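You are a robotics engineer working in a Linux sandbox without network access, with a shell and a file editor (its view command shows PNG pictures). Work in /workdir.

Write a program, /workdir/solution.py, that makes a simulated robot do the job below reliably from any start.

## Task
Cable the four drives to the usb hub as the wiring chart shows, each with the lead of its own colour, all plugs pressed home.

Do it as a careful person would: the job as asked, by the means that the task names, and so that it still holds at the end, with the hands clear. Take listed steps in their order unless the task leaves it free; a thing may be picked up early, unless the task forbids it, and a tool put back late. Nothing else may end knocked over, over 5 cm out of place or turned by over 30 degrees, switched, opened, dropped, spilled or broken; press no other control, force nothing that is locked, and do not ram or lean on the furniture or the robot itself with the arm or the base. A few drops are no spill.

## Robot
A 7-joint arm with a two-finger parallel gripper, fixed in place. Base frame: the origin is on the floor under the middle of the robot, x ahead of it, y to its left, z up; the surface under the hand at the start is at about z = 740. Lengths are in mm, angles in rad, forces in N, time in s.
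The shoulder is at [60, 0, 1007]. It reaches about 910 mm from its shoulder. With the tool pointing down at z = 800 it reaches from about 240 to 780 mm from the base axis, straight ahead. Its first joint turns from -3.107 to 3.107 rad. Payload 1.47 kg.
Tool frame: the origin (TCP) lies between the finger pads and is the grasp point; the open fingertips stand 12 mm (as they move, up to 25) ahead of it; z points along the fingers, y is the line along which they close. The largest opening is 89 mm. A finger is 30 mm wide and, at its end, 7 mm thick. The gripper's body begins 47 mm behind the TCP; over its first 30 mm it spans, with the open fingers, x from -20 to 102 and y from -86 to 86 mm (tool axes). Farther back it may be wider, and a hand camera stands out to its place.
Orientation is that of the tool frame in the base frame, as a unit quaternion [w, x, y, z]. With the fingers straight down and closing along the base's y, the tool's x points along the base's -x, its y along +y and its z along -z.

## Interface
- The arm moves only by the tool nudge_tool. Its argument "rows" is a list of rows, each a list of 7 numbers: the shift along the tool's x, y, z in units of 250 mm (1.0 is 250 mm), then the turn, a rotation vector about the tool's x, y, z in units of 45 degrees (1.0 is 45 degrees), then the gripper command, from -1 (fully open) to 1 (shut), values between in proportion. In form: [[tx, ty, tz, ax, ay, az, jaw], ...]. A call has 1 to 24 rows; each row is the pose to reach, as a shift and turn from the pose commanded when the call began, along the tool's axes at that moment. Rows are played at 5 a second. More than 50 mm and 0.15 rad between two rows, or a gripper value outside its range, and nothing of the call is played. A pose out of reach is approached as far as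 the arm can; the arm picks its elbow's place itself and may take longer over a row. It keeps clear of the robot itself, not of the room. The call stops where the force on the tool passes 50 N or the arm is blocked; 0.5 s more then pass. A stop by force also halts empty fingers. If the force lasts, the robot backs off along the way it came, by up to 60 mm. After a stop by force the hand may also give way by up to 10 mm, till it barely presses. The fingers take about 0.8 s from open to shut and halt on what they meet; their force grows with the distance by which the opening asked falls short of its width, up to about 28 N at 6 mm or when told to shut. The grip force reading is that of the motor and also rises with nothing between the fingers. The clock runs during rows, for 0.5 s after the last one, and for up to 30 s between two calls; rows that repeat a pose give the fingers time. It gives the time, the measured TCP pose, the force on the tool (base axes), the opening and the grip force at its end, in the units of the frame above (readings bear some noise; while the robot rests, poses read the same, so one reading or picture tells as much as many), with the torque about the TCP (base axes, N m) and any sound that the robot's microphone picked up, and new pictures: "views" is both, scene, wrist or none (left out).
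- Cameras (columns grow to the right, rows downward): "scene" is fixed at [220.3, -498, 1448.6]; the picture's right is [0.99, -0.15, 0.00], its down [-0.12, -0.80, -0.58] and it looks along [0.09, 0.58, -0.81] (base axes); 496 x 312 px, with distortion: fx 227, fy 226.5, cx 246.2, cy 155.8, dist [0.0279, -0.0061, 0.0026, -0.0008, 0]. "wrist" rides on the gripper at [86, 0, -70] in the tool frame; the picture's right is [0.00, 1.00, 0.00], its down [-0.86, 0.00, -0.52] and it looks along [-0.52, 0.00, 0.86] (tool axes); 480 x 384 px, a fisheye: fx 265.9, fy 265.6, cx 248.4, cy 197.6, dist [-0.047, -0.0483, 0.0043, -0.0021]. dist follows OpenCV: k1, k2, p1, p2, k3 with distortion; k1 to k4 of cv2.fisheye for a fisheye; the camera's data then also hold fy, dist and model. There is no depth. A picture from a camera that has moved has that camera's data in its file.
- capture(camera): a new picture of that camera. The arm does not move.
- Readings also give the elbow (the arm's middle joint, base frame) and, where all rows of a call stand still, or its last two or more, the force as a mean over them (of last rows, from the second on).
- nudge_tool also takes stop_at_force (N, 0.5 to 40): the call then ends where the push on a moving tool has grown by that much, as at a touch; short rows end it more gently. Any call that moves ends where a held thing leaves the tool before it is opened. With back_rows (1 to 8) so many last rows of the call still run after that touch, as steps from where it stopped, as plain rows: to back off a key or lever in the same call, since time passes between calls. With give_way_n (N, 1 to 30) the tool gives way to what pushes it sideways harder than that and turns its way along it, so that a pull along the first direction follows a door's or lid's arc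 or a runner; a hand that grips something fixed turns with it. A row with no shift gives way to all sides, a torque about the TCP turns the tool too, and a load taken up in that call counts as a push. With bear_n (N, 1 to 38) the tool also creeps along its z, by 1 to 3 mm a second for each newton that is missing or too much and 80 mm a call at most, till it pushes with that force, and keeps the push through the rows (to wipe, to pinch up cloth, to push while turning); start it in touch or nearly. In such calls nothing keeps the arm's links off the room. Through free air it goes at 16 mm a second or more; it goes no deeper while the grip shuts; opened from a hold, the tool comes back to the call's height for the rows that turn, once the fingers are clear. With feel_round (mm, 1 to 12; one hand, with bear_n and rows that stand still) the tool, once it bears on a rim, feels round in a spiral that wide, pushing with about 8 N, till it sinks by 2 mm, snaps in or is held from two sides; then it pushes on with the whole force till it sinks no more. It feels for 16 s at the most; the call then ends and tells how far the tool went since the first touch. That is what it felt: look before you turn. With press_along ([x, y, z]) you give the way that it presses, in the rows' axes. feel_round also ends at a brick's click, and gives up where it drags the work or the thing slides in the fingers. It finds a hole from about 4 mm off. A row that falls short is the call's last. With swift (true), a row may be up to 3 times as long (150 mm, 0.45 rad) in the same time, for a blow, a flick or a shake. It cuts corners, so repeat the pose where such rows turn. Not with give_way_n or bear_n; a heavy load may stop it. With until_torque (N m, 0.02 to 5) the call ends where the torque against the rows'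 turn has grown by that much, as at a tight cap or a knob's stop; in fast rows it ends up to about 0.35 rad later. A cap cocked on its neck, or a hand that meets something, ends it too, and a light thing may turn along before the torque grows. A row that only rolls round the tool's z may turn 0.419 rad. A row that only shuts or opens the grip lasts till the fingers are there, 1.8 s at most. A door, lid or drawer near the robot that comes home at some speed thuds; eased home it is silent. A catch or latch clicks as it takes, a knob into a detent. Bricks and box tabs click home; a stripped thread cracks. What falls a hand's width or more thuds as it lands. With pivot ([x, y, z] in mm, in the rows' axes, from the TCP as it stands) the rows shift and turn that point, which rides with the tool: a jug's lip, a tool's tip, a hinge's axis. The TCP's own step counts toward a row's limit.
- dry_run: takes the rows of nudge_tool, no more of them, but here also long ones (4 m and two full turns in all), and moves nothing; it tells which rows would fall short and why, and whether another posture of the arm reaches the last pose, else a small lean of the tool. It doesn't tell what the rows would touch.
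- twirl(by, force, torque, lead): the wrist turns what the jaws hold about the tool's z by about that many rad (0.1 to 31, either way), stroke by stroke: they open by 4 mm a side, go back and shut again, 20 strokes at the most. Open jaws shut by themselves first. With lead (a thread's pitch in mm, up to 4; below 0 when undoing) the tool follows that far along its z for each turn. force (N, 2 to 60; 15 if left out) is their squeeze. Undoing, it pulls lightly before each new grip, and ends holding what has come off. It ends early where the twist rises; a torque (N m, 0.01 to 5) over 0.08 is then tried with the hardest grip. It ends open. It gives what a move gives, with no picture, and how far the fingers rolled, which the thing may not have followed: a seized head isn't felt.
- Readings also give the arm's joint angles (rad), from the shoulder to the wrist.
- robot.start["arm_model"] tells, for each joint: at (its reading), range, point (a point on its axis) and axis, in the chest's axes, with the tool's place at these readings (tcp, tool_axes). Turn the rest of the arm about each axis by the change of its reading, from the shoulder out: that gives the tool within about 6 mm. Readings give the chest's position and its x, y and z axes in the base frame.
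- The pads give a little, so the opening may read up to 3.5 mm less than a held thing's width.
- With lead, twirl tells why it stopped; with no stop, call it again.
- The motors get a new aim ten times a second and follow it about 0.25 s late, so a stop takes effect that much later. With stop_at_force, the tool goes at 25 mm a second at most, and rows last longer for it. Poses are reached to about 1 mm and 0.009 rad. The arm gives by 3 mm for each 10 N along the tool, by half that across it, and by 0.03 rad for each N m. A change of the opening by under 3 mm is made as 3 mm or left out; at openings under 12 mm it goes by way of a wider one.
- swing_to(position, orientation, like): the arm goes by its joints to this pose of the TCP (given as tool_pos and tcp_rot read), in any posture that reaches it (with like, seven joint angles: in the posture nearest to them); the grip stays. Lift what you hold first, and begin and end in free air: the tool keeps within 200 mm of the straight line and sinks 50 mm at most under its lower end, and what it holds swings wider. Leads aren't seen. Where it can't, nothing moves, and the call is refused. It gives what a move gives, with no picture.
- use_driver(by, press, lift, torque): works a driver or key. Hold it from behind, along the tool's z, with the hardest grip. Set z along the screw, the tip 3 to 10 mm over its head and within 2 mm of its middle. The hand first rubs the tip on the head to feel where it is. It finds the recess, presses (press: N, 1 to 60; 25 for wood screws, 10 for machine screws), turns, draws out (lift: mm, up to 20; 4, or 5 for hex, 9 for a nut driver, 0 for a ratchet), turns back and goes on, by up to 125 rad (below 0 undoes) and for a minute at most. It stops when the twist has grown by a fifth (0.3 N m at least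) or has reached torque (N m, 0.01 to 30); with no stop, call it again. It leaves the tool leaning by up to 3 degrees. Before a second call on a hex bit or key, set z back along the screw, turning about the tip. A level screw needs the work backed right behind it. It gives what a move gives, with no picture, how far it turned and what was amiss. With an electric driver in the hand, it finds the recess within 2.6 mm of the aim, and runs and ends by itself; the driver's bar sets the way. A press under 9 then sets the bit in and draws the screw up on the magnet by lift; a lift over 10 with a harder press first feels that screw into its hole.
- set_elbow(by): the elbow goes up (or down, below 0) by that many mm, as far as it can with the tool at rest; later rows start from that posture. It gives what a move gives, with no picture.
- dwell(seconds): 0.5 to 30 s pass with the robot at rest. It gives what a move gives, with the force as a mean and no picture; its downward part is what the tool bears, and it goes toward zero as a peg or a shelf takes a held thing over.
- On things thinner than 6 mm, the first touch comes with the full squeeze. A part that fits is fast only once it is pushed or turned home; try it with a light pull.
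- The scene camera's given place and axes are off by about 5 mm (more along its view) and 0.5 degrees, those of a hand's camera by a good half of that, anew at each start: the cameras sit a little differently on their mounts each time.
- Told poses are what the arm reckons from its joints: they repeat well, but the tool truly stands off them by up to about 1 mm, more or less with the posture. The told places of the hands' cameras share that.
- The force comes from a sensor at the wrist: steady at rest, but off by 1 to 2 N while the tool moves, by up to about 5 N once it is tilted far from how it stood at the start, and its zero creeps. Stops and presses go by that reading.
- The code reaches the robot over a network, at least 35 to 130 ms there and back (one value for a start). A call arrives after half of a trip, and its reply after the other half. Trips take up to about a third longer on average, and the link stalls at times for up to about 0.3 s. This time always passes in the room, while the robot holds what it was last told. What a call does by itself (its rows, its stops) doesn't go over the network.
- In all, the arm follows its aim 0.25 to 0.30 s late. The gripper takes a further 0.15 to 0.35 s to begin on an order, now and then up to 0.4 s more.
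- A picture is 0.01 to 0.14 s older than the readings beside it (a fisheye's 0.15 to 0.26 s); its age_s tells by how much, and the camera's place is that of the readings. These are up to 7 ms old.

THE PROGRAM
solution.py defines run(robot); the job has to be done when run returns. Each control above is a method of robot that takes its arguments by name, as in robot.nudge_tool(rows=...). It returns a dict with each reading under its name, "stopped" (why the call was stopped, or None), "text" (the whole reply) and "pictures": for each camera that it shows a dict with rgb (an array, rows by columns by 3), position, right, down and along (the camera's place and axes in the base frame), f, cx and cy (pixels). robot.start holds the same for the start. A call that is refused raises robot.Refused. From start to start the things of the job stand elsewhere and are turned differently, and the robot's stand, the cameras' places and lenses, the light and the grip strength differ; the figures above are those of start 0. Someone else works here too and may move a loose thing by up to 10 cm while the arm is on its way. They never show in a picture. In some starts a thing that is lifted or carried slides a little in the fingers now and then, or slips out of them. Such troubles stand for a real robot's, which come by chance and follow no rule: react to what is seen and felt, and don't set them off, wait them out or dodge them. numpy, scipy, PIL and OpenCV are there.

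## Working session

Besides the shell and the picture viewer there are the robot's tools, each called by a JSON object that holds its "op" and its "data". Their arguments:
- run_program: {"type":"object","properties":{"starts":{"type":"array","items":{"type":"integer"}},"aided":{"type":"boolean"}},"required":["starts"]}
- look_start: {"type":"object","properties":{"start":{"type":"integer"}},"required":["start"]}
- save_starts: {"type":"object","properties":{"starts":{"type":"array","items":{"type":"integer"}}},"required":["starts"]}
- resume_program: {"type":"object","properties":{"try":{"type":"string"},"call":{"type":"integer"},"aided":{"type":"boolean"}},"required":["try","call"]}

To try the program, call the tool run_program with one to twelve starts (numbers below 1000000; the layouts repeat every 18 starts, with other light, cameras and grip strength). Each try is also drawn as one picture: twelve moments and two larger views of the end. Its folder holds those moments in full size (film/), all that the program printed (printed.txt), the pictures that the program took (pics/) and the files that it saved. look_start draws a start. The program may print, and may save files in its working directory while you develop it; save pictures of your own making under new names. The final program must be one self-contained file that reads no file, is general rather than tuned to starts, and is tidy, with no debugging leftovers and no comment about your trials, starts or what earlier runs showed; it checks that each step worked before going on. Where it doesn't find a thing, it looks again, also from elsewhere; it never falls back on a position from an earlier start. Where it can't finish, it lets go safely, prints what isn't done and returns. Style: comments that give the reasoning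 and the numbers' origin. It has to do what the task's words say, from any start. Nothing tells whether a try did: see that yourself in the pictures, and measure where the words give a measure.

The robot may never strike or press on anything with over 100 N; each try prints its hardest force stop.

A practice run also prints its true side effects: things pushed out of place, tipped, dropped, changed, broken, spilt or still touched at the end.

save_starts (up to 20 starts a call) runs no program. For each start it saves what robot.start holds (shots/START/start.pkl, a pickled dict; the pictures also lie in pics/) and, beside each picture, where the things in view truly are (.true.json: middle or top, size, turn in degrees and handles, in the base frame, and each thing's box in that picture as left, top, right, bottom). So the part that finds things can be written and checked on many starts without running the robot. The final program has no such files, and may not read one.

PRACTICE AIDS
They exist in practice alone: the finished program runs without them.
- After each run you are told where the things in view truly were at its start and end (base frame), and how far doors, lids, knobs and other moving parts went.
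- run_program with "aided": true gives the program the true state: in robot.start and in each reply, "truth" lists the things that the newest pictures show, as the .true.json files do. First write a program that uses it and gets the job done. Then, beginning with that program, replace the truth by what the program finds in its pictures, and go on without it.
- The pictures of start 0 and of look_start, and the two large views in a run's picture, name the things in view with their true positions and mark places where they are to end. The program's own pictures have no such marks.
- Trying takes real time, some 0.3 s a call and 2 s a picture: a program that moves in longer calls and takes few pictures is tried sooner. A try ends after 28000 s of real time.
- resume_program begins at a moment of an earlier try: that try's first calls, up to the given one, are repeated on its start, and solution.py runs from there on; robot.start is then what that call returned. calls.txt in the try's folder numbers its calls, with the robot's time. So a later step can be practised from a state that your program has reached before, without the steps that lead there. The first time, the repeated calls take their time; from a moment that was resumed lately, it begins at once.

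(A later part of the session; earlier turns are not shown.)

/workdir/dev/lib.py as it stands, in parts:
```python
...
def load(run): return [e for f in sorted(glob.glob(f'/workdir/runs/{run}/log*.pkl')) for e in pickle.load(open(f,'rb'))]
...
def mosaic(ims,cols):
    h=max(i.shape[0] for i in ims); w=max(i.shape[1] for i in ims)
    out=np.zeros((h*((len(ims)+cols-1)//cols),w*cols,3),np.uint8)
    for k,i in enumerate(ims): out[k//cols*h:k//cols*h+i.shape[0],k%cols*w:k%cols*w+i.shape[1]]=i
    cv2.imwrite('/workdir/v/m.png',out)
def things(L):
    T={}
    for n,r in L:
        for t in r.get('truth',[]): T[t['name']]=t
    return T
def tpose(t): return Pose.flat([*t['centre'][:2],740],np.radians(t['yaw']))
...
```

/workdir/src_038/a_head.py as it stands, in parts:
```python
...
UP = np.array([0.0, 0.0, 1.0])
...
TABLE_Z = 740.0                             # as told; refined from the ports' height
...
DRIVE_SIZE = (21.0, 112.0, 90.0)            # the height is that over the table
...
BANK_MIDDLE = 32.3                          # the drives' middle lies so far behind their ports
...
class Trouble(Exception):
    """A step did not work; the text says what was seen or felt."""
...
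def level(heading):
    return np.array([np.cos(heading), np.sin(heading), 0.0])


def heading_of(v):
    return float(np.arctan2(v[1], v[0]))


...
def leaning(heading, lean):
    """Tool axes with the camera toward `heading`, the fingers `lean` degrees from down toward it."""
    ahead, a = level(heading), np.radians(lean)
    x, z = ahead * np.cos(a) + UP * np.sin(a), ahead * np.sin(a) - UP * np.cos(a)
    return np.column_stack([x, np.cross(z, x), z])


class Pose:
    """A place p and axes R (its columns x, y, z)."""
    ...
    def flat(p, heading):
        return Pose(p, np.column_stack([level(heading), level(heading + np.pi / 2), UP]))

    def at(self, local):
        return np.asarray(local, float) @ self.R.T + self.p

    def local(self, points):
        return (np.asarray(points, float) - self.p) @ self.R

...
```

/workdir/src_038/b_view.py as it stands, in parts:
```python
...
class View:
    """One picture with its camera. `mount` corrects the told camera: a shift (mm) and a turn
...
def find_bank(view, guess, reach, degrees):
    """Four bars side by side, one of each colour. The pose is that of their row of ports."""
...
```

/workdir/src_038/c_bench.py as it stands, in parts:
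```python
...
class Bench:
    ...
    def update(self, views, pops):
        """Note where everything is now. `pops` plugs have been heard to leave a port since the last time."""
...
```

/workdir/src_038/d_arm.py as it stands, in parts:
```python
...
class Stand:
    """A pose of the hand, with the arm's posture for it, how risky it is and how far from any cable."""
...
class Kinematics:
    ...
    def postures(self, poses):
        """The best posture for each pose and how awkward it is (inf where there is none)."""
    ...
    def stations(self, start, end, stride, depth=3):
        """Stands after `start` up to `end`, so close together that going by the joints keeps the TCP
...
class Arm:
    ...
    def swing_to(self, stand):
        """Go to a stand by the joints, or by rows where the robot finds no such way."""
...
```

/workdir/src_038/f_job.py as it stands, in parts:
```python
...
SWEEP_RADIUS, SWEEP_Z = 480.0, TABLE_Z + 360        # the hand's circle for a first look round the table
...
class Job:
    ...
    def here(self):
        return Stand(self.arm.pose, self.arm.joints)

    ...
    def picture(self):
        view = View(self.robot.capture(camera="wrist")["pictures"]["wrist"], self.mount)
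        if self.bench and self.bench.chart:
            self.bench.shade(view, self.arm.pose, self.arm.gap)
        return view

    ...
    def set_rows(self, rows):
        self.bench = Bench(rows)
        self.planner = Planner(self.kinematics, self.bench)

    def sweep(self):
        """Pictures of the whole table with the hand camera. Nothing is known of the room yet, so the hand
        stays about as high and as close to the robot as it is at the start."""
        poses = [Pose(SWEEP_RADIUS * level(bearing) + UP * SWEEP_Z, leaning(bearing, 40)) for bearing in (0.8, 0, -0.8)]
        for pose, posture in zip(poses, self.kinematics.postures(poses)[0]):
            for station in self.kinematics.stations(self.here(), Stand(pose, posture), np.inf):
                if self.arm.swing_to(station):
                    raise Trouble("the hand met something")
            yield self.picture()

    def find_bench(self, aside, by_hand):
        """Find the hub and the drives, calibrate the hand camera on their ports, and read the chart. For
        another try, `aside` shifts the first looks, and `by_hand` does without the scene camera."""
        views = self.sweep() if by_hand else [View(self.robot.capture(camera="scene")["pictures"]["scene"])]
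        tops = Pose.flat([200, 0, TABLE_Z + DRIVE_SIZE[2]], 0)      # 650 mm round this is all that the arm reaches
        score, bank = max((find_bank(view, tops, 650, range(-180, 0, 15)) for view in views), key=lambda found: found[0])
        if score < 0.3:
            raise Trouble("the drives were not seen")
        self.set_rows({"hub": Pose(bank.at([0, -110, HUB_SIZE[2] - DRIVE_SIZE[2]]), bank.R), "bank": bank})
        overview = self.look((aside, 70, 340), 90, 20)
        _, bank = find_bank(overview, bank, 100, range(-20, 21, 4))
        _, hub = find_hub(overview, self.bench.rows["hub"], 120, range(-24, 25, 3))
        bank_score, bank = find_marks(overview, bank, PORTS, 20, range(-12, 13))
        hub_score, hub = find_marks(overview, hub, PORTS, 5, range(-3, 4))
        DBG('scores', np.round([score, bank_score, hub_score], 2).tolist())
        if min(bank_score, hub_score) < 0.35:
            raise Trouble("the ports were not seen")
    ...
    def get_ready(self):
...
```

```bash
cd /workdir; export OMP_NUM_THREADS=1; cat > dev/t44.py <<'EOF'
exec(open('/workdir/dev/lib.py').read())
import json,os
ims=[]
for s in range(18):
    st=pickle.load(open(f'shots/{s}/start.pkl','rb'))
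    ims.append(np.ascontiguousarray(st['pictures']['scene']['rgb'][:,:,::-1]))
mosaic(ims[:12],3)
for d in sorted(glob.glob('shots/*'),key=lambda d:int(d.split('/')[1]))[:40]:
    st=pickle.load(open(d+'/start.pkl','rb'))
    T={t['name']:t for t in json.load(open(glob.glob(d+'/pics/*scene*.true.json')[0]))['things']}
    if 'usb hub' not in T: continue
    h=tpose(T['usb hub'])
    print(d,T['usb hub']['centre'],T['usb hub']['yaw'],'start',h.local(np.array(st['tool_pos'])).round(),'last',h.local(480*level(-0.8)+UP*1100).round(), [n for n in T if 'usb' not in n and n!='drive bank'])
EOF
python3 dev/t44.py
```

```text
shots/0 [405.0, -122.0, 764.0] -135.0 start [-69. -88. 355.] last [207. 107. 360.] []
shots/1 [268.0, 484.0, 764.0] -47.0 start [-117. -260.  322.] last [ 651. -516.  360.] ['door lever']
shots/2 [194.0, 397.0, 764.0] -43.0 start [-105. -154.  257.] last [ 608. -446.  360.] ['door lever']
shots/3 [355.0, 372.0, 764.0] -51.0 start [-17.   1. 334.] last [ 544. -467.  360.] []
shots/4 [375.0, 60.0, 764.0] -94.0 start [  2.  12. 351.] last [406. -12. 360.] []
shots/5 [265.0, 341.0, 764.0] -49.0 start [-135.    8.  302.] last [ 563. -397.  360.] []
shots/7 [379.0, 48.0, 764.0] -93.0 start [245.  -9. 347.] last [394. -24. 360.] ['brown card box left front ear', 'power pack', 'brown card box left side', 'brown card box left back ear']
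shots/8 [299.0, 441.0, 764.0] -45.0 start [173.   6. 306.] last [ 580. -530.  360.] ['power pack', 'brown card box left front ear']
shots/9 [215.0, 372.0, 764.0] -46.0 start [-86. -59. 360.] last [ 598. -412.  360.] []
shots/10 [186.0, 393.0, 764.0] -55.0 start [-153. -171.  350.] last [ 689. -301.  360.] ['door lever']
shots/11 [372.0, 159.0, 764.0] -92.0 start [-19.  55. 300.] last [504. -20. 360.] ['wiring chart', 'power pack']
shots/13 [376.0, 55.0, 764.0] -93.0 start [-216.  -28.  257.] last [401. -21. 360.] []
shots/14 [358.0, -5.0, 764.0] -91.0 start [-109.    3.  361.] last [340. -18. 360.] []
shots/15 [197.0, 396.0, 764.0] -41.0 start [ -3. -24. 326.] last [ 589. -469.  360.] []
shots/16 [374.0, 157.0, 764.0] -92.0 start [-41.  68. 301.] last [502. -22. 360.] ['wiring chart']
shots/307 [268.0, 484.0, 764.0] -47.0 start [ -32. -211.  315.] last [ 651. -516.  360.] []
shots/1000 [186.0, 393.0, 764.0] -55.0 start [-220. -206.  319.] last [ 689. -301.  360.] ['door lever']
shots/1002 [291.0, 365.0, 764.0] -43.0 start [173. -23. 305.] last [ 516. -489.  360.] ['power pack', 'brown card box left front ear']
shots/1003 [376.0, 55.0, 764.0] -93.0 start [-88. -46. 313.] last [401. -21. 360.] []
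shots/1004 [358.0, -5.0, 764.0] -91.0 start [158.  77. 335.] last [340. -18. 360.] ['power pack', 'brown card box left side']
shots/1005 [197.0, 396.0, 764.0] -41.0 start [-184. -205.  286.] last [ 589. -469.  360.] ['door lever']
shots/1006 [374.0, 157.0, 764.0] -92.0 start [-225. -183.  294.] last [502. -22. 360.] ['door lever']
shots/1007 [328.0, 400.0, 764.0] -44.0 start [-34. -68. 337.] last [ 522. -531.  360.] []
shots/1008 [405.0, -122.0, 764.0] -135.0 start [-77. -96. 335.] last [207. 107. 360.] []
shots/1013 [265.0, 341.0, 764.0] -49.0 start [ -92. -114.  364.] last [ 563. -397.  360.] []
shots/1015 [379.0, 47.0, 764.0] -93.0 start [183.   4. 362.] last [393. -24. 360.] ['power pack', 'brown card box left front ear', 'brown card box left side']
shots/1016 [299.0, 441.0, 764.0] -45.0 start [-129.  -54.  300.] last [ 580. -530.  360.] []
shots/1017 [215.0, 372.0, 764.0] -46.0 start [ 67.  17. 363.] last [ 598. -412.  360.] ['power pack']
shots/1018 [186.0, 393.0, 764.0] -55.0 start [160.  91. 264.] last [ 689. -301.  360.] ['power pack', 'brown card box left side']
shots/1019 [372.0, 159.0, 764.0] -92.0 start [-99.  33. 333.] last [504. -20. 360.] []
shots/1020 [291.0, 364.0, 764.0] -43.0 start [127.  61. 283.] last [ 515. -488.  360.] ['power pack', 'brown card box left side']
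```

View /workdir/v/m.png

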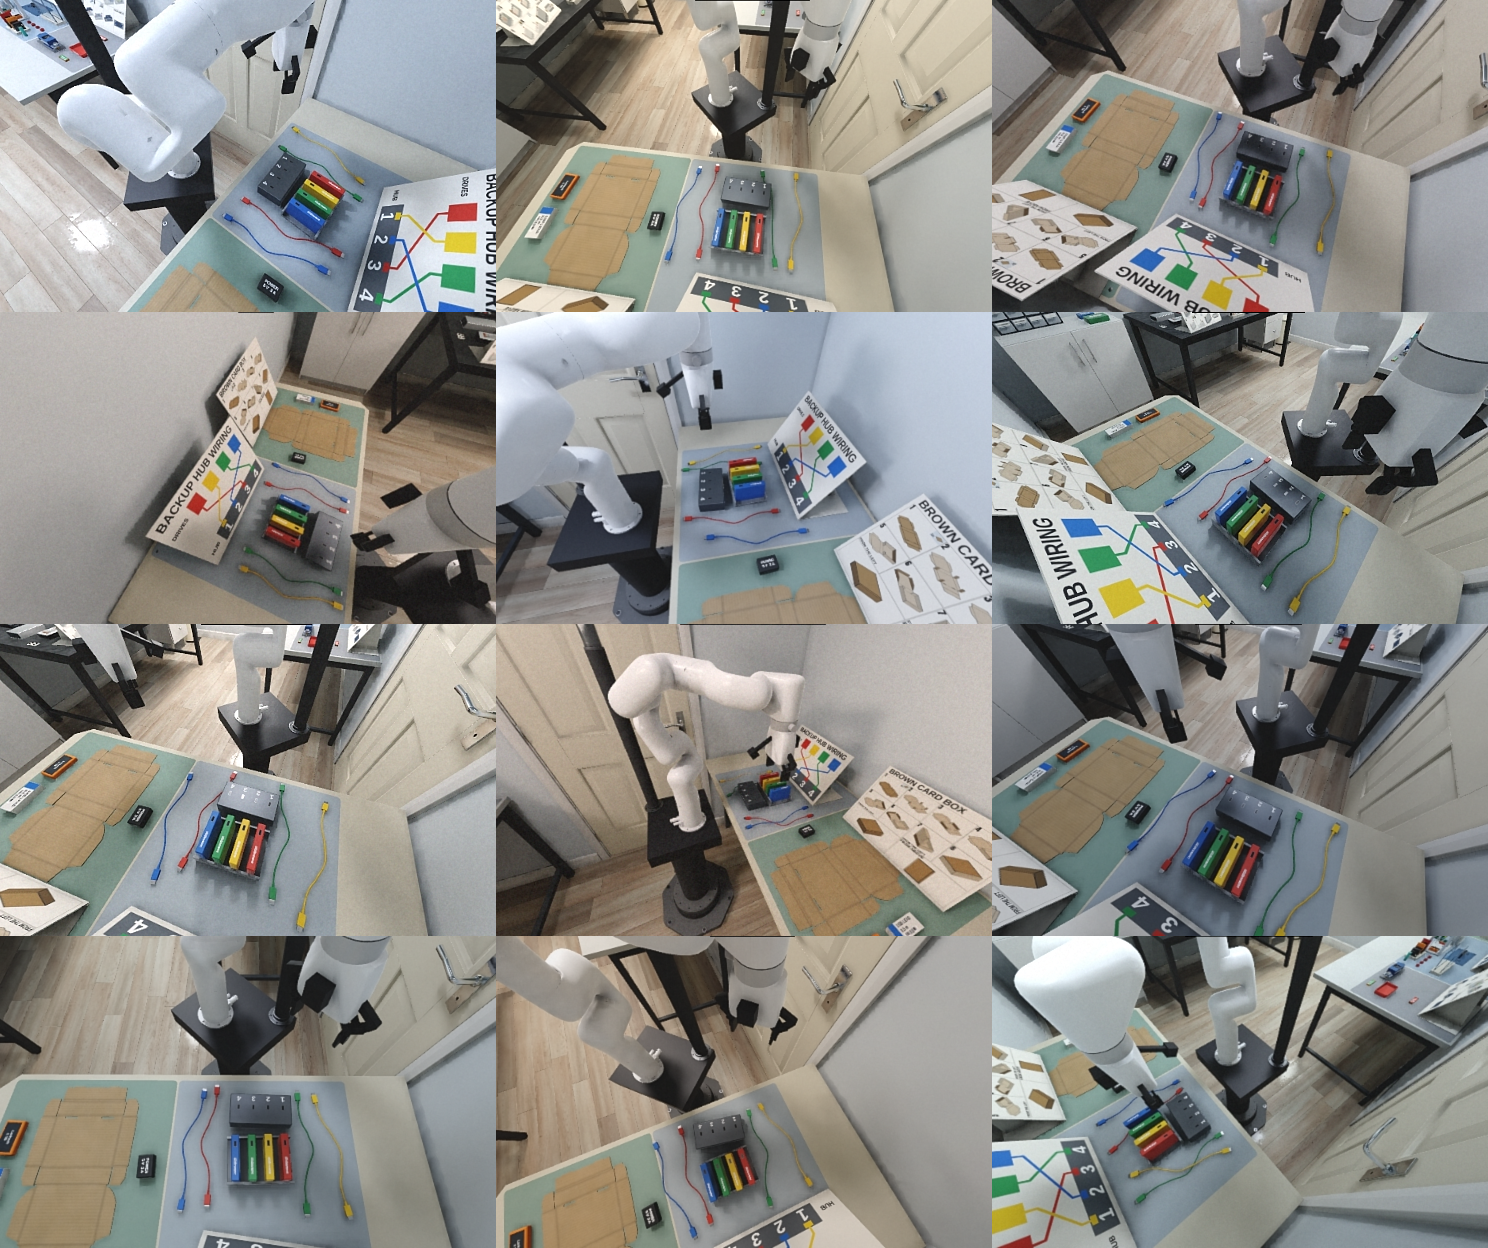

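```bash
cd /workdir; export OMP_NUM_THREADS=1; cat > dev/t45.py <<'EOF'
exec(open('/workdir/dev/lib.py').read())
for d in sorted(glob.glob('runs/046_start*')):
    L=pickle.load(open(d+'/log_00.pkl','rb'))
    st=pickle.load(open(d+'/start.pkl','rb'))
    T={t['name']:t for t in st['truth']}; T.update(things(L))
    out=[]
    for n,r in L[:3]:
        if 'wrist' not in r['pictures']: continue
        v=View(r['pictures']['wrist'],np.zeros(6))
        s,b=find_bank(v,Pose.flat([200,0,TABLE_Z+DRIVE_SIZE[2]],0),650,range(-180,0,15))
        out.append((round(s,2),round(np.linalg.norm(b.at([0,BANK_MIDDLE,0])[:2]-T['drive bank']['centre'][:2]))))
    print(d,'bank bearing',round(heading_of(T['drive bank']['centre']),2),'start',round(heading_of(st['tool_pos']),2),out, tpose(T['usb hub']).local(np.array(T['door lever']['centre'])) if 'door lever' in T else '')
import json
D=[]
for d in glob.glob('shots/*'):
    st=pickle.load(open(d+'/start.pkl','rb'))
    T={t['name']:t for f in glob.glob(d+'/pics/*.true.json') for t in json.load(open(f))['things']}
    if 'usb hub' in T and 'drive bank' in T:
        b=heading_of(st['tool_pos']); h=tpose(T['usb hub'])
        D.append((b-heading_of(T['drive bank']['centre']),np.hypot(*st['tool_pos'][:2]),st['tool_pos'][2],*[h.local(480*level(b+k))[0] for k in (0,-0.4,0.4)],h.local(480*level(b))[1]))
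np.set_printoptions(precision=2)
print(np.min(D,axis=0),np.max(D,axis=0))
EOF
python3 dev/t45.py
```

```text
runs/046_start307 bank bearing 1.0 start 1.32 [(0.91, 10), (0.53, 40), (0.02, 668)] 
runs/046_start310 bank bearing 0.13 start 0.9 [(0.94, 5), (0.9, 4), (0.88, 7)] [-490.8 -321.   281. ]
runs/046_start312 bank bearing 0.94 start 0.95 [(0.92, 3), (0.98, 9), (0.05, 678)] 
runs/046_start313 bank bearing 0.07 start 0.14 [(0.88, 8), (0.86, 4), (0.92, 11)] [-509.1 -317.1  281. ]
runs/046_start314 bank bearing 0.93 start 1.41 [(0.93, 4), (0.96, 22), (0.02, 691)] [-521.8 -284.3  281. ]
runs/046_start315 bank bearing 0.98 start 0.68 [(0.87, 3), (0.98, 19), (0.07, 686)] 
runs/046_start316 bank bearing 1.01 start 0.64 [(0.89, 3), (0.88, 24), (0.1, 661)] 
runs/046_start317 bank bearing 0.27 start 1.04 [(0.79, 7), (0.8, 9), (0.3, 79)] [-502.8 -300.7  281. ]
runs/046_start319 bank bearing 0.08 start 0.78 [(0.87, 22), (0.81, 4), (0.93, 15)] [-501.3 -313.7  281. ]
runs/046_start320 bank bearing -0.0 start 0.54 [(0.83, 10), (0.77, 1), (0.93, 19)] [-521.2 -278.1  281. ]
runs/046_start322 bank bearing 0.29 start 1.09 [(0.8, 15), (0.83, 7), (0.23, 101)] [-504.7 -302.8  281. ]
runs/046_start323 bank bearing 0.87 start 0.76 [(0.88, 9), (0.98, 21), (0.03, 674)] 
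[  -0.42  356.13  994.8  -306.94 -160.14 -394.75 -153.27] [   0.77  534.62 1103.9   206.88  374.6    17.03  121.59]
```

```bash
cd /workdir; export OMP_NUM_THREADS=1; cat dev/ed.py; python3 - <<'EOF'
exec(open('dev/ed.py').read())
f='src/f_job.py'
s=open(f).read()
a=s.index('    def sweep(self):'); b=s.index('        self.set_rows({"hub": Pose(bank.at([0, -110')
s=s[:a]+'''    def sweep(self):
        """Pictures of the table with the hand camera, one at a time. Nothing is known of the room yet,
        so the hand stays near the bearing at which it began, and comes back to it."""
        for bearing in heading_of(self.robot.start["tool_pos"]) + np.array([0, -0.3, 0.3, 0]):
            pose = Pose(SWEEP_RADIUS * level(bearing) + UP * SWEEP_Z, leaning(bearing, 40))
            (posture,), _ = self.kinematics.postures([pose])
            for station in self.kinematics.stations(self.here(), Stand(pose, posture), np.inf):
                if self.arm.swing_to(station):
                    raise Trouble("the hand met something")
            yield self.picture()

    def find_bench(self, aside, by_hand):
        """Find the hub and the drives, calibrate the hand camera on their ports, and read the chart. For
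        another try, `aside` shifts the first looks, and `by_hand` does without the scene camera."""
        views = self.sweep() if by_hand else [View(self.robot.capture(camera="scene")["pictures"]["scene"])]
        tops = Pose.flat([200, 0, TABLE_Z + DRIVE_SIZE[2]], 0)      # 650 mm round this is all that the arm reaches
        for view in views:
            score, bank = find_bank(view, tops, 650, range(-180, 0, 15))
            if score > 0.3:
                break
        else:
            raise Trouble("the drives were not seen")
'''+s[b:]
open(f,'w').write(s)
EOF
sed -n 183,212p src/f_job.py; grep -n "def postures" -A28 src/d_arm.py; grep -n "def stations" -A22 src/d_arm.py
cat > dev/x6.py <<'EOF'

# test of the search by hand
_find = Job.find_bench
Job.find_bench = lambda self, aside, by_hand: _find(self, aside, not by_hand)
def _work(self):
    for v in self.sweep():
        s, b = find_bank(v, Pose.flat([200, 0, TABLE_Z + DRIVE_SIZE[2]], 0), 650, range(-180, 0, 15)); print('sweep', round(s, 2), b.p.round())
    self.get_ready()
    print('ready', bool(self.bench), self.bench and self.bench.port_of)
Job.work = _work
EOF
dev/build.sh dev/x6.py
```

```text
def sub(f,*pairs):
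    f='/workdir/src/'+f; s=open(f).read()
    for a,b in zip(pairs[::2],pairs[1::2]):
        assert a in s,(f,a); s=s.replace(a,b)
    open(f,'w').write(s)
def between(f,a,b,new):
    f='/workdir/src/'+f; s=open(f).read(); i=s.index(a); j=s.index(b,i) if b else len(s); open(f,'w').write(s[:i]+new+s[j:])
    def set_rows(self, rows):
        self.bench = Bench(rows)
        self.planner = Planner(self.kinematics, self.bench)

    def sweep(self):
        """Pictures of the table with the hand camera, one at a time. Nothing is known of the room yet,
        so the hand stays near the bearing at which it began, and comes back to it."""
        for bearing in heading_of(self.robot.start["tool_pos"]) + np.array([0, -0.3, 0.3, 0]):
            pose = Pose(SWEEP_RADIUS * level(bearing) + UP * SWEEP_Z, leaning(bearing, 40))
            (posture,), _ = self.kinematics.postures([pose])
            for station in self.kinematics.stations(self.here(), Stand(pose, posture), np.inf):
                if self.arm.swing_to(station):
                    raise Trouble("the hand met something")
            yield self.picture()

    def find_bench(self, aside, by_hand):
        """Find the hub and the drives, calibrate the hand camera on their ports, and read the chart. For
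        another try, `aside` shifts the first looks, and `by_hand` does without the scene camera."""
        views = self.sweep() if by_hand else [View(self.robot.capture(camera="scene")["pictures"]["scene"])]
        tops = Pose.flat([200, 0, TABLE_Z + DRIVE_SIZE[2]], 0)      # 650 mm round this is all that the arm reaches
        for view in views:
            score, bank = find_bank(view, tops, 650, range(-180, 0, 15))
            if score > 0.3:
                break
        else:
            raise Trouble("the drives were not seen")
        self.set_rows({"hub": Pose(bank.at([0, -110, HUB_SIZE[2] - DRIVE_SIZE[2]]), bank.R), "bank": bank})
        overview = self.look((aside, 70, 340), 90, 20)
        _, bank = find_bank(overview, bank, 100, range(-20, 21, 4))
        _, hub = find_hub(overview, self.bench.rows["hub"], 120, range(-24, 25, 3))
53:    def postures(self, poses):
54-        """The best posture for each pose and how awkward it is (inf where there is none)."""
55-        p, R = np.array([pose.p for pose in poses]), np.array([pose.R for pose in poses])
56-        bearing = np.arctan2(*(p - self.shoulder).T[1::-1])
57-        roll = wrap(bearing - np.arctan2(R[:, 0, 1], -R[:, 1, 1]))
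58-        seeds = np.tile([0, 0.1, 0, 2.0, 0, 0.9, 0], (len(p), 1))
59-        seeds[:, 0], seeds[:, 6] = bearing, roll
60-        # With the camera toward the robot the last joint is near one end or the other: try both.
61-        twice = np.flatnonzero(np.abs(roll) > 2.4)
62-        other = seeds[twice]
63-        other[:, 6] -= 2 * np.pi * np.sign(other[:, 6])
64-        which = np.r_[np.arange(len(p)), twice]
65-        q, good = self.solve(p[which], R[which], np.vstack([seeds, other]))
66-        tight = np.abs(np.clip(q, self.range[:, 0] + 0.45, self.range[:, 1] - 0.45) - q).sum(axis=1)
67-        elbow = np.abs(np.clip(q[:, 3], 1.2, 2.5) - q[:, 3])
68-        backward = np.maximum(-0.5 - q[:, 1], 0)    # the robot shuns an elbow far behind the shoulder
69-        cost = np.where(good, 0.5 * q[:, 2] ** 2 + 0.3 * q[:, 4] ** 2 + 4 * tight + 3 * elbow + 4 * backward, np.inf)
70-        for k, i in enumerate(twice, len(p)):
71-            if cost[k] < cost[i]:
72-                q[i], cost[i] = q[k], cost[k]
73-        return q[:len(p)], cost[:len(p)]
74-
75-    def stations(self, start, end, stride, depth=3):
76-        """Stands after `start` up to `end`, so close together that going by the joints keeps the TCP
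77-        within 12 mm of the straight line, and that no joint turns by more than `stride` at a time."""
78-        between, middle = (start.posture + end.posture)[None] / 2, (start.pose.p + end.pose.p) / 2
79-        p, R, _, _ = self.forward(between)
80-        if depth == 0 or np.linalg.norm((p[0] - middle) * [1, 1, 1.5]) < 12 and np.abs(end.posture - start.posture).max() < stride:
81-            return [end]
75:    def stations(self, start, end, stride, depth=3):
76-        """Stands after `start` up to `end`, so close together that going by the joints keeps the TCP
77-        within 12 mm of the straight line, and that no joint turns by more than `stride` at a time."""
78-        between, middle = (start.posture + end.posture)[None] / 2, (start.pose.p + end.pose.p) / 2
79-        p, R, _, _ = self.forward(between)
80-        if depth == 0 or np.linalg.norm((p[0] - middle) * [1, 1, 1.5]) < 12 and np.abs(end.posture - start.posture).max() < stride:
81-            return [end]
82-        q, good = self.solve(middle[None], R, between, rounds=8)
83-        if not good[0]:
84-            return [end]
85-        halt = Stand(Pose(middle, R[0]), q[0])
86-        return self.stations(start, halt, stride, depth - 1) + self.stations(halt, end, stride, depth - 1)
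87-
88-
89-class Arm:
90-    """The robot's controls in base-frame terms, with its newest readings. Rows count from the
91-    pose last commanded, `aim`, which under load lies well beyond the measured `pose`."""
92-
93-    def __init__(self, robot):
94-        self.robot = robot
95-        self.jaw = -1.0
96-        self.snapped = False                        # a plug was heard to snap in
97-        self.pops = 0                               # so many were heard to come out
2173 solution.py
```

{"op": "run_program", "data": {"starts": [306,307,312,314,315,316,317,322,323], "aided": true}}

```text
start 306: the program ran to its end; ended at 76 s after 61 calls; force stops 0; side effects: none; picture: runs/047_start306/film.png
truly, at the start (base frame, mm): red usb lead middle [381.0, -289.0, 743.0]; red usb plug middle [270.0, -180.0, 744.0], turned -130.0 degrees; red usb plug middle [509.0, -378.0, 744.0], turned -130.0 degrees; yellow usb lead middle [614.0, -19.0, 743.0]; yellow usb plug middle [524.0, 108.0, 744.0], turned -149.0 degrees; yellow usb plug middle [682.0, -159.0, 744.0], turned -149.0 degrees; green usb lead middle [555.0, -93.0, 743.0]; green usb plug middle [447.0, 18.0, 744.0], turned -141.0 degrees; green usb plug middle [644.0, -221.0, 744.0], turned -141.0 degrees; blue usb lead middle [322.0, -333.0, 743.0]; blue usb plug middle [206.0, -229.0, 744.0], turned -127.0 degrees; blue usb plug middle [453.0, -416.0, 744.0], turned -127.0 degrees; usb hub middle [405.0, -122.0, 764.0], turned -135.0 degrees; drive bank middle [480.0, -233.0, 785.0], turned -139.0 degrees
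truly, at the end (base frame, mm): red usb lead middle [381.0, -289.0, 743.0]; red usb plug middle [270.0, -180.0, 744.0], turned -130.0 degrees; red usb plug middle [509.0, -378.0, 744.0], turned -130.0 degrees; yellow usb lead middle [614.0, -19.0, 743.0]; yellow usb plug middle [524.0, 108.0, 744.0], turned -149.0 degrees; yellow usb plug middle [682.0, -159.0, 744.0], turned -149.0 degrees; green usb lead middle [555.0, -93.0, 743.0]; green usb plug middle [447.0, 18.0, 744.0], turned -141.0 degrees; green usb plug middle [644.0, -221.0, 744.0], turned -141.0 degrees; blue usb lead middle [322.0, -333.0, 743.0]; blue usb plug middle [206.0, -229.0, 744.0], turned -127.0 degrees; blue usb plug middle [453.0, -416.0, 744.0], turned -127.0 degrees; usb hub middle [405.0, -122.0, 764.0], turned -135.0 degrees; drive bank middle [480.0, -233.0, 785.0], turned -139.0 degrees
truly, parts that move: door lever turns from 0 (shut) to 40 (open) degrees: -0 at the start, -0 to -0 on the way, -0 at the end; brown card box left front ear turns from 90 (shut) to 0 (open) degrees: -0 at the start, -0 to -0 on the way, -0 at the end; brown card box left side turns from 90 (shut) to 0 (open) degrees: 0 at the start, 0 to 0 on the way, 0 at the end; brown card box left back ear turns from 90 (shut) to 0 (open) degrees: 0 at the start, 0 to 0 on the way, 0 at the end
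sweep 0.76 [ 462. -205.  830.]
sweep 0.82 [ 459. -206.  830.]
sweep 0.94 [ 457. -193.  830.]
sweep 0.76 [ 462. -204.  830.]
ready True {'bank': [0, 1, 2, 3], 'hub': [2, 0, 3, 1]}
real 60 cpu 5

start 307: the program ran to its end; ended at 75 s after 61 calls; force stops 0; side effects: none; picture: runs/047_start307/film.png
truly, at the start (base frame, mm): red usb lead middle [414.0, 427.0, 743.0]; red usb plug middle [297.0, 325.0, 744.0], turned -44.0 degrees; red usb plug middle [513.0, 546.0, 744.0], turned -44.0 degrees; yellow usb lead middle [169.0, 659.0, 743.0]; yellow usb plug middle [62.0, 546.0, 744.0], turned -48.0 degrees; yellow usb plug middle [293.0, 752.0, 744.0], turned -48.0 degrees; green usb lead middle [234.0, 591.0, 743.0]; green usb plug middle [162.0, 458.0, 744.0], turned -33.0 degrees; green usb plug middle [331.0, 717.0, 744.0], turned -33.0 degrees; blue usb lead middle [487.0, 380.0, 743.0]; blue usb plug middle [362.0, 288.0, 744.0], turned -49.0 degrees; blue usb plug middle [596.0, 491.0, 744.0], turned -49.0 degrees; usb hub middle [268.0, 484.0, 764.0], turned -47.0 degrees; drive bank middle [370.0, 575.0, 785.0], turned -45.0 degrees
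truly, at the end (base frame, mm): red usb lead middle [414.0, 427.0, 743.0]; red usb plug middle [297.0, 325.0, 744.0], turned -44.0 degrees; red usb plug middle [513.0, 546.0, 744.0], turned -44.0 degrees; yellow usb lead middle [169.0, 659.0, 743.0]; yellow usb plug middle [62.0, 546.0, 744.0], turned -48.0 degrees; yellow usb plug middle [293.0, 752.0, 744.0], turned -48.0 degrees; green usb lead middle [234.0, 591.0, 743.0]; green usb plug middle [162.0, 458.0, 744.0], turned -33.0 degrees; green usb plug middle [331.0, 717.0, 744.0], turned -33.0 degrees; blue usb lead middle [487.0, 380.0, 743.0]; blue usb plug middle [362.0, 288.0, 744.0], turned -49.0 degrees; blue usb plug middle [596.0, 491.0, 744.0], turned -49.0 degrees; usb hub middle [268.0, 484.0, 764.0], turned -47.0 degrees; drive bank middle [370.0, 575.0, 785.0], turned -45.0 degrees; power pack middle [580.0, 368.0, 753.0], turned 49.0 degrees
truly, parts that move: door lever turns from 0 (shut) to 40 (open) degrees: -0 at the start, -0 to -0 on the way, -0 at the end; brown card box left front ear turns from 90 (shut) to 0 (open) degrees: -0 at the start, -0 to -0 on the way, -0 at the end; brown card box left back ear turns from 90 (shut) to 0 (open) degrees: 0 at the start, 0 to 0 on the way, 0 at the end; brown card box left side turns from 90 (shut) to 0 (open) degrees: 0 at the start, 0 to 0 on the way, 0 at the end
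sweep 0.88 [337. 549. 830.]
sweep 0.84 [342. 546. 830.]
sweep 0.88 [328. 549. 830.]
sweep 0.88 [338. 549. 830.]
ready True {'bank': [0, 1, 2, 3], 'hub': [2, 0, 3, 1]}
real 64 cpu 5

start 312: the program ran to its end; ended at 69 s after 56 calls; force stops 0; side effects: none; picture: runs/047_start312/film.png
truly, at the start (base frame, mm): red usb lead middle [393.0, 371.0, 743.0]; red usb plug middle [266.0, 281.0, 744.0], turned -50.0 degrees; red usb plug middle [504.0, 480.0, 744.0], turned -50.0 degrees; yellow usb lead middle [167.0, 633.0, 743.0]; yellow usb plug middle [55.0, 525.0, 744.0], turned -51.0 degrees; yellow usb plug middle [294.0, 722.0, 744.0], turned -50.0 degrees; green usb lead middle [222.0, 533.0, 743.0]; green usb plug middle [137.0, 403.0, 744.0], turned -38.0 degrees; green usb plug middle [326.0, 648.0, 744.0], turned -38.0 degrees; blue usb lead middle [499.0, 338.0, 743.0]; blue usb plug middle [404.0, 216.0, 744.0], turned -33.0 degrees; blue usb plug middle [574.0, 475.0, 744.0], turned -33.0 degrees; usb hub middle [270.0, 411.0, 764.0], turned -45.0 degrees; drive bank middle [366.0, 505.0, 785.0], turned -43.0 degrees; power pack middle [580.0, 297.0, 753.0], turned 49.0 degrees
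truly, at the end (base frame, mm): red usb lead middle [393.0, 371.0, 743.0]; red usb plug middle [266.0, 281.0, 744.0], turned -50.0 degrees; red usb plug middle [504.0, 480.0, 744.0], turned -50.0 degrees; yellow usb lead middle [167.0, 633.0, 743.0]; yellow usb plug middle [55.0, 525.0, 744.0], turned -51.0 degrees; yellow usb plug middle [294.0, 722.0, 744.0], turned -50.0 degrees; green usb lead middle [222.0, 533.0, 743.0]; green usb plug middle [137.0, 403.0, 744.0], turned -38.0 degrees; green usb plug middle [326.0, 648.0, 744.0], turned -38.0 degrees; blue usb lead middle [499.0, 338.0, 743.0]; blue usb plug middle [404.0, 216.0, 744.0], turned -33.0 degrees; blue usb plug middle [574.0, 475.0, 744.0], turned -33.0 degrees; usb hub middle [270.0, 411.0, 764.0], turned -45.0 degrees; drive bank middle [366.0, 505.0, 785.0], turned -43.0 degrees
truly, parts that move: brown card box left front ear turns from 90 (shut) to 0 (open) degrees: -0 at the start, -0 to -0 on the way, -0 at the end; brown card box left side turns from 90 (shut) to 0 (open) degrees: 0 at the start, 0 to 0 on the way, 0 at the end; door lever turns from 0 (shut) to 40 (open) degrees: -0 at the start, -0 to -0 on the way, -0 at the end; brown card box left back ear turns from 90 (shut) to 0 (open) degrees: 0 at the start, 0 to 0 on the way, 0 at the end
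sweep 0.9 [344. 485. 830.]
sweep 0.97 [349. 474. 830.]
sweep 0.92 [343. 486. 830.]
sweep 0.88 [343. 485. 830.]
ready True {'bank': [0, 1, 2, 3], 'hub': [2, 0, 3, 1]}
real 60 cpu 5

start 314: the program ran to its end; ended at 68 s after 59 calls; force stops 0; side effects: none; picture: runs/047_start314/film.png
truly, at the start (base frame, mm): red usb lead middle [444.0, 393.0, 743.0]; red usb plug middle [320.0, 299.0, 744.0], turned -48.0 degrees; red usb plug middle [551.0, 505.0, 744.0], turned -48.0 degrees; yellow usb lead middle [191.0, 653.0, 743.0]; yellow usb plug middle [68.0, 557.0, 744.0], turned -57.0 degrees; yellow usb plug middle [327.0, 728.0, 744.0], turned -57.0 degrees; green usb lead middle [252.0, 609.0, 743.0]; green usb plug middle [152.0, 489.0, 744.0], turned -45.0 degrees; green usb plug middle [369.0, 710.0, 744.0], turned -45.0 degrees; blue usb lead middle [511.0, 331.0, 743.0]; blue usb plug middle [374.0, 257.0, 744.0], turned -57.0 degrees; blue usb plug middle [634.0, 426.0, 744.0], turned -57.0 degrees; usb hub middle [299.0, 441.0, 764.0], turned -45.0 degrees; door lever middle [-271.0, 609.0, 1021.0], turned to -0.0 degrees (shut 0.0, open 40.0); drive bank middle [405.0, 544.0, 785.0], turned -45.0 degrees
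truly, at the end (base frame, mm): red usb lead middle [444.0, 393.0, 743.0]; red usb plug middle [320.0, 299.0, 744.0], turned -48.0 degrees; red usb plug middle [551.0, 505.0, 744.0], turned -48.0 degrees; yellow usb lead middle [191.0, 653.0, 743.0]; yellow usb plug middle [68.0, 557.0, 744.0], turned -57.0 degrees; yellow usb plug middle [327.0, 728.0, 744.0], turned -57.0 degrees; green usb lead middle [252.0, 609.0, 743.0]; green usb plug middle [152.0, 489.0, 744.0], turned -45.0 degrees; green usb plug middle [369.0, 710.0, 744.0], turned -45.0 degrees; blue usb lead middle [511.0, 331.0, 743.0]; blue usb plug middle [374.0, 257.0, 744.0], turned -57.0 degrees; blue usb plug middle [634.0, 426.0, 744.0], turned -57.0 degrees; usb hub middle [299.0, 441.0, 764.0], turned -45.0 degrees; drive bank middle [405.0, 544.0, 785.0], turned -45.0 degrees
truly, parts that move: door lever turns from 0 (shut) to 40 (open) degrees: -0 at the start, -0 to -0 on the way, -0 at the end; door turns from 0 (shut) to 100 (open) degrees: 0 at the start, 0 to 0 on the way, 0 at the end; brown card box left front ear turns from 90 (shut) to 0 (open) degrees: -0 at the start, -0 to -0 on the way, -0 at the end; brown card box left side turns from 90 (shut) to 0 (open) degrees: 0 at the start, 0 to 0 on the way, 0 at the end
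sweep 0.95 [380. 518. 830.]
sweep 0.93 [379. 516. 830.]
sweep 0.87 [363. 517. 830.]
sweep 0.94 [380. 517. 830.]
ready True {'bank': [0, 1, 2, 3], 'hub': [2, 0, 3, 1]}
real 56 cpu 5

start 315: the program ran to its end; ended at 73 s after 61 calls; force stops 0; side effects: none; picture: runs/047_start315/film.png
truly, at the start (base frame, mm): red usb lead middle [379.0, 324.0, 743.0]; red usb plug middle [258.0, 226.0, 744.0], turned -46.0 degrees; red usb plug middle [482.0, 440.0, 744.0], turned -46.0 degrees; yellow usb lead middle [142.0, 593.0, 743.0]; yellow usb plug middle [63.0, 458.0, 744.0], turned -35.0 degrees; yellow usb plug middle [240.0, 713.0, 744.0], turned -35.0 degrees; green usb lead middle [194.0, 535.0, 743.0]; green usb plug middle [94.0, 416.0, 744.0], turned -45.0 degrees; green usb plug middle [312.0, 636.0, 744.0], turned -45.0 degrees; blue usb lead middle [425.0, 294.0, 743.0]; blue usb plug middle [296.0, 208.0, 744.0], turned -52.0 degrees; blue usb plug middle [538.0, 401.0, 744.0], turned -52.0 degrees; drive bank middle [315.0, 467.0, 785.0], turned -43.0 degrees; power pack middle [544.0, 262.0, 753.0], turned 49.0 degrees; usb hub middle [215.0, 372.0, 764.0], turned -46.0 degrees; brown card box left side middle [547.0, 156.0, 741.0], turned to 0.0 degrees (shut 90.0, open 0.0)
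truly, at the end (base frame, mm): red usb lead middle [379.0, 324.0, 743.0]; red usb plug middle [258.0, 226.0, 744.0], turned -46.0 degrees; red usb plug middle [482.0, 440.0, 744.0], turned -46.0 degrees; yellow usb lead middle [142.0, 593.0, 743.0]; yellow usb plug middle [63.0, 458.0, 744.0], turned -35.0 degrees; yellow usb plug middle [240.0, 713.0, 744.0], turned -35.0 degrees; green usb lead middle [194.0, 535.0, 743.0]; green usb plug middle [94.0, 416.0, 744.0], turned -45.0 degrees; green usb plug middle [312.0, 636.0, 744.0], turned -45.0 degrees; blue usb lead middle [425.0, 294.0, 743.0]; blue usb plug middle [296.0, 208.0, 744.0], turned -52.0 degrees; blue usb plug middle [538.0, 401.0, 744.0], turned -52.0 degrees; usb hub middle [215.0, 372.0, 764.0], turned -46.0 degrees; drive bank middle [315.0, 467.0, 785.0], turned -43.0 degrees
truly, parts that move: brown card box left side turns from 90 (shut) to 0 (open) degrees: 0 at the start, 0 to 0 on the way, 0 at the end; brown card box left front ear turns from 90 (shut) to 0 (open) degrees: -0 at the start, -0 to -0 on the way, -0 at the end; brown card box left back ear turns from 90 (shut) to 0 (open) degrees: 0 at the start, 0 to 0 on the way, 0 at the end
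sweep 0.9 [302. 437. 830.]
sweep 0.98 [304. 434. 830.]
sweep 0.83 [292. 447. 830.]
sweep 0.9 [302. 437. 830.]
ready True {'bank': [0, 1, 2, 3], 'hub': [2, 0, 3, 1]}
real 57 cpu 5

start 316: the program ran to its end; ended at 72 s after 59 calls; force stops 0; side effects: none; picture: runs/047_start316/film.png
truly, at the start (base frame, mm): red usb lead middle [355.0, 356.0, 743.0]; red usb plug middle [239.0, 253.0, 744.0], turned -44.0 degrees; red usb plug middle [452.0, 477.0, 744.0], turned -44.0 degrees; yellow usb lead middle [118.0, 633.0, 743.0]; yellow usb plug middle [34.0, 502.0, 744.0], turned -37.0 degrees; yellow usb plug middle [222.0, 749.0, 744.0], turned -37.0 degrees; green usb lead middle [196.0, 565.0, 743.0]; green usb plug middle [75.0, 467.0, 744.0], turned -56.0 degrees; green usb plug middle [331.0, 643.0, 744.0], turned -56.0 degrees; blue usb lead middle [422.0, 311.0, 743.0]; blue usb plug middle [321.0, 194.0, 744.0], turned -36.0 degrees; blue usb plug middle [504.0, 443.0, 744.0], turned -36.0 degrees; power pack middle [509.0, 297.0, 753.0], turned 49.0 degrees; brown card box left side middle [512.0, 191.0, 741.0], turned to 0.0 degrees (shut 90.0, open 0.0); drive bank middle [298.0, 479.0, 785.0], turned -47.0 degrees; brown card box left back ear middle [579.0, 258.0, 741.0], turned to 0.0 degrees (shut 90.0, open 0.0)
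truly, at the end (base frame, mm): red usb lead middle [355.0, 356.0, 743.0]; red usb plug middle [239.0, 253.0, 744.0], turned -44.0 degrees; red usb plug middle [452.0, 477.0, 744.0], turned -44.0 degrees; yellow usb lead middle [118.0, 633.0, 743.0]; yellow usb plug middle [34.0, 502.0, 744.0], turned -37.0 degrees; yellow usb plug middle [222.0, 749.0, 744.0], turned -37.0 degrees; green usb lead middle [196.0, 565.0, 743.0]; green usb plug middle [75.0, 467.0, 744.0], turned -56.0 degrees; green usb plug middle [331.0, 643.0, 744.0], turned -56.0 degrees; blue usb lead middle [422.0, 311.0, 743.0]; blue usb plug middle [321.0, 194.0, 744.0], turned -36.0 degrees; blue usb plug middle [504.0, 443.0, 744.0], turned -36.0 degrees; usb hub middle [186.0, 393.0, 764.0], turned -55.0 degrees; drive bank middle [298.0, 479.0, 785.0], turned -47.0 degrees
truly, parts that move: brown card box left side turns from 90 (shut) to 0 (open) degrees: 0 at the start, 0 to 0 on the way, 0 at the end; brown card box left back ear turns from 90 (shut) to 0 (open) degrees: 0 at the start, 0 to 0 on the way, 0 at the end; brown card box left front ear turns from 90 (shut) to 0 (open) degrees: -0 at the start, -0 to -0 on the way, -0 at the end; brown card box front wall turns from 90 (shut) to 0 (open) degrees: -0 at the start, -0 to -0 on the way, -0 at the end
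sweep 0.9 [285. 446. 830.]
sweep 0.97 [286. 438. 830.]
sweep 0.86 [276. 456. 830.]
sweep 0.91 [285. 445. 830.]
ready True {'bank': [0, 1, 2, 3], 'hub': [2, 0, 3, 1]}
real 60 cpu 5

start 317: the program ran to its end; ended at 71 s after 62 calls; force stops 0; side effects: none; picture: runs/047_start317/film.png
truly, at the start (base frame, mm): red usb lead middle [497.0, 42.0, 743.0]; red usb plug middle [341.0, 25.0, 744.0], turned -78.0 degrees; red usb plug middle [644.0, 89.0, 744.0], turned -78.0 degrees; yellow usb lead middle [484.0, 290.0, 744.0]; yellow usb plug middle [339.0, 348.0, 744.0], turned -115.0 degrees; yellow usb plug middle [619.0, 215.0, 744.0], turned -110.0 degrees; green usb lead middle [480.0, 302.0, 743.0]; green usb plug middle [327.0, 286.0, 744.0], turned -97.0 degrees; green usb plug middle [634.0, 294.0, 744.0], turned -91.0 degrees; blue usb lead middle [483.0, -44.0, 743.0]; blue usb plug middle [330.0, -22.0, 744.0], turned -93.0 degrees; blue usb plug middle [639.0, -40.0, 744.0], turned -93.0 degrees; usb hub middle [372.0, 159.0, 764.0], turned -92.0 degrees
truly, at the end (base frame, mm): red usb lead middle [497.0, 42.0, 743.0]; red usb plug middle [341.0, 25.0, 744.0], turned -78.0 degrees; red usb plug middle [644.0, 89.0, 744.0], turned -78.0 degrees; yellow usb lead middle [484.0, 290.0, 744.0]; yellow usb plug middle [339.0, 348.0, 744.0], turned -115.0 degrees; yellow usb plug middle [619.0, 215.0, 744.0], turned -110.0 degrees; green usb lead middle [480.0, 302.0, 743.0]; green usb plug middle [327.0, 286.0, 744.0], turned -97.0 degrees; green usb plug middle [634.0, 294.0, 744.0], turned -91.0 degrees; blue usb lead middle [483.0, -44.0, 743.0]; blue usb plug middle [330.0, -22.0, 744.0], turned -93.0 degrees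; blue usb plug middle [639.0, -40.0, 744.0], turned -93.0 degrees; usb hub middle [372.0, 159.0, 764.0], turned -92.0 degrees; drive bank middle [502.0, 141.0, 785.0], turned -89.0 degrees
truly, parts that move: door lever turns from 0 (shut) to 40 (open) degrees: -0 at the start, -0 to -0 on the way, -0 at the end; door turns from 0 (shut) to 100 (open) degrees: 0 at the start, 0 to 0 on the way, 0 at the end; brown card box left side turns from 90 (shut) to 0 (open) degrees: 0 at the start, 0 to 0 on the way, 0 at the end; brown card box left front ear turns from 90 (shut) to 0 (open) degrees: -0 at the start, -0 to -0 on the way, -0 at the end; brown card box left back ear turns from 90 (shut) to 0 (open) degrees: 0 at the start, 0 to 0 on the way, 0 at the end
sweep 0.86 [464. 152. 830.]
sweep 0.71 [472. 147. 830.]
sweep 0.12 [473. 171. 830.]
sweep 0.87 [464. 146. 830.]
ready True {'bank': [0, 1, 2, 3], 'hub': [2, 0, 3, 1]}
real 59 cpu 5

start 322: the program ran to its end; ended at 73 s after 60 calls; force stops 0; side effects: none; picture: runs/047_start322/film.png
truly, at the start (base frame, mm): red usb lead middle [470.0, 30.0, 743.0]; red usb plug middle [315.0, 21.0, 744.0], turned -82.0 degrees; red usb plug middle [622.0, 65.0, 744.0], turned -82.0 degrees; yellow usb lead middle [453.0, 349.0, 743.0]; yellow usb plug middle [299.0, 327.0, 744.0], turned -89.0 degrees; yellow usb plug middle [607.0, 340.0, 744.0], turned -94.0 degrees; green usb lead middle [441.0, 350.0, 744.0]; green usb plug middle [289.0, 370.0, 744.0], turned -98.0 degrees; green usb plug middle [585.0, 296.0, 744.0], turned -104.0 degrees; blue usb lead middle [444.0, -56.0, 743.0]; blue usb plug middle [289.0, -44.0, 744.0], turned -90.0 degrees; blue usb plug middle [599.0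, -42.0, 744.0], turned -90.0 degrees; door lever middle [89.0, 672.0, 1021.0], turned to -0.0 degrees (shut 0.0, open 40.0); usb hub middle [374.0, 157.0, 764.0], turned -92.0 degrees
truly, at the end (base frame, mm): red usb lead middle [470.0, 30.0, 743.0]; red usb plug middle [315.0, 21.0, 744.0], turned -82.0 degrees; red usb plug middle [622.0, 65.0, 744.0], turned -82.0 degrees; yellow usb lead middle [453.0, 349.0, 743.0]; yellow usb plug middle [299.0, 327.0, 744.0], turned -89.0 degrees; yellow usb plug middle [607.0, 340.0, 744.0], turned -94.0 degrees; green usb lead middle [441.0, 350.0, 744.0]; green usb plug middle [289.0, 370.0, 744.0], turned -98.0 degrees; green usb plug middle [585.0, 296.0, 744.0], turned -104.0 degrees; blue usb lead middle [444.0, -56.0, 743.0]; blue usb plug middle [289.0, -44.0, 744.0], turned -90.0 degrees; blue usb plug middle [599.0, -42.0, 744.0], turned -90.0 degrees; usb hub middle [374.0, 157.0, 764.0], turned -92.0 degrees; drive bank middle [509.0, 152.0, 785.0], turned -97.0 degrees
truly, parts that move: door lever turns from 0 (shut) to 40 (open) degrees: -0 at the start, -0 to -0 on the way, -0 at the end; door turns from 0 (shut) to 100 (open) degrees: 0 at the start, 0 to 0 on the way, 0 at the end; brown card box left front ear turns from 90 (shut) to 0 (open) degrees: -0 at the start, -0 to -0 on the way, -0 at the end; brown card box left side turns from 90 (shut) to 0 (open) degrees: 0 at the start, 0 to 0 on the way, 0 at the end; brown card box left back ear turns from 90 (shut) to 0 (open) degrees: 0 at the start, 0 to 0 on the way, 0 at the end
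sweep 0.87 [461. 167. 830.]
sweep 0.77 [473. 165. 830.]
sweep 0.16 [454. 228. 830.]
sweep 0.88 [461. 166. 830.]
ready True {'bank': [0, 1, 2, 3], 'hub': [2, 0, 3, 1]}
real 61 cpu 5

start 323: the program ran to its end; ended at 71 s after 58 calls; force stops 0; side effects: none; picture: runs/047_start323/film.png
truly, at the start (base frame, mm): red usb lead middle [472.0, 355.0, 743.0]; red usb plug middle [353.0, 253.0, 744.0], turned -45.0 degrees; red usb plug middle [572.0, 473.0, 744.0], turned -45.0 degrees; yellow usb lead middle [268.0, 621.0, 743.0]; yellow usb plug middle [159.0, 509.0, 744.0], turned -49.0 degrees; yellow usb plug middle [393.0, 713.0, 744.0], turned -49.0 degrees; green usb lead middle [278.0, 538.0, 743.0]; green usb plug middle [190.0, 410.0, 744.0], turned -39.0 degrees; green usb plug middle [386.0, 650.0, 744.0], turned -39.0 degrees; blue usb lead middle [525.0, 316.0, 743.0]; blue usb plug middle [399.0, 225.0, 744.0], turned -50.0 degrees; blue usb plug middle [635.0, 426.0, 744.0], turned -50.0 degrees; usb hub middle [328.0, 400.0, 764.0], turned -44.0 degrees; drive bank middle [423.0, 501.0, 785.0], turned -45.0 degrees; power pack middle [650.0, 297.0, 753.0], turned 49.0 degrees; brown card box left front ear middle [584.0, 122.0, 741.0], turned to -0.0 degrees (shut 90.0, open 0.0)
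truly, at the end (base frame, mm): red usb lead middle [472.0, 355.0, 743.0]; red usb plug middle [353.0, 253.0, 744.0], turned -45.0 degrees; red usb plug middle [572.0, 473.0, 744.0], turned -45.0 degrees; yellow usb lead middle [268.0, 621.0, 743.0]; yellow usb plug middle [159.0, 509.0, 744.0], turned -49.0 degrees; yellow usb plug middle [393.0, 713.0, 744.0], turned -49.0 degrees; green usb lead middle [278.0, 538.0, 743.0]; green usb plug middle [190.0, 410.0, 744.0], turned -39.0 degrees; green usb plug middle [386.0, 650.0, 744.0], turned -39.0 degrees; blue usb lead middle [525.0, 316.0, 743.0]; blue usb plug middle [399.0, 225.0, 744.0], turned -50.0 degrees; blue usb plug middle [635.0, 426.0, 744.0], turned -50.0 degrees; usb hub middle [328.0, 400.0, 764.0], turned -44.0 degrees; drive bank middle [423.0, 501.0, 785.0], turned -45.0 degrees
truly, parts that move: brown card box left front ear turns from 90 (shut) to 0 (open) degrees: -0 at the start, -0 to -0 on the way, -0 at the end; brown card box left side turns from 90 (shut) to 0 (open) degrees: 0 at the start, 0 to 0 on the way, 0 at the end
sweep 0.88 [395. 472. 830.]
sweep 0.97 [398. 457. 830.]
sweep 0.91 [393. 475. 830.]
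sweep 0.89 [395. 472. 830.]
ready True {'bank': [0, 1, 2, 3], 'hub': [2, 0, 3, 1]}
real 59 cpu 5
```

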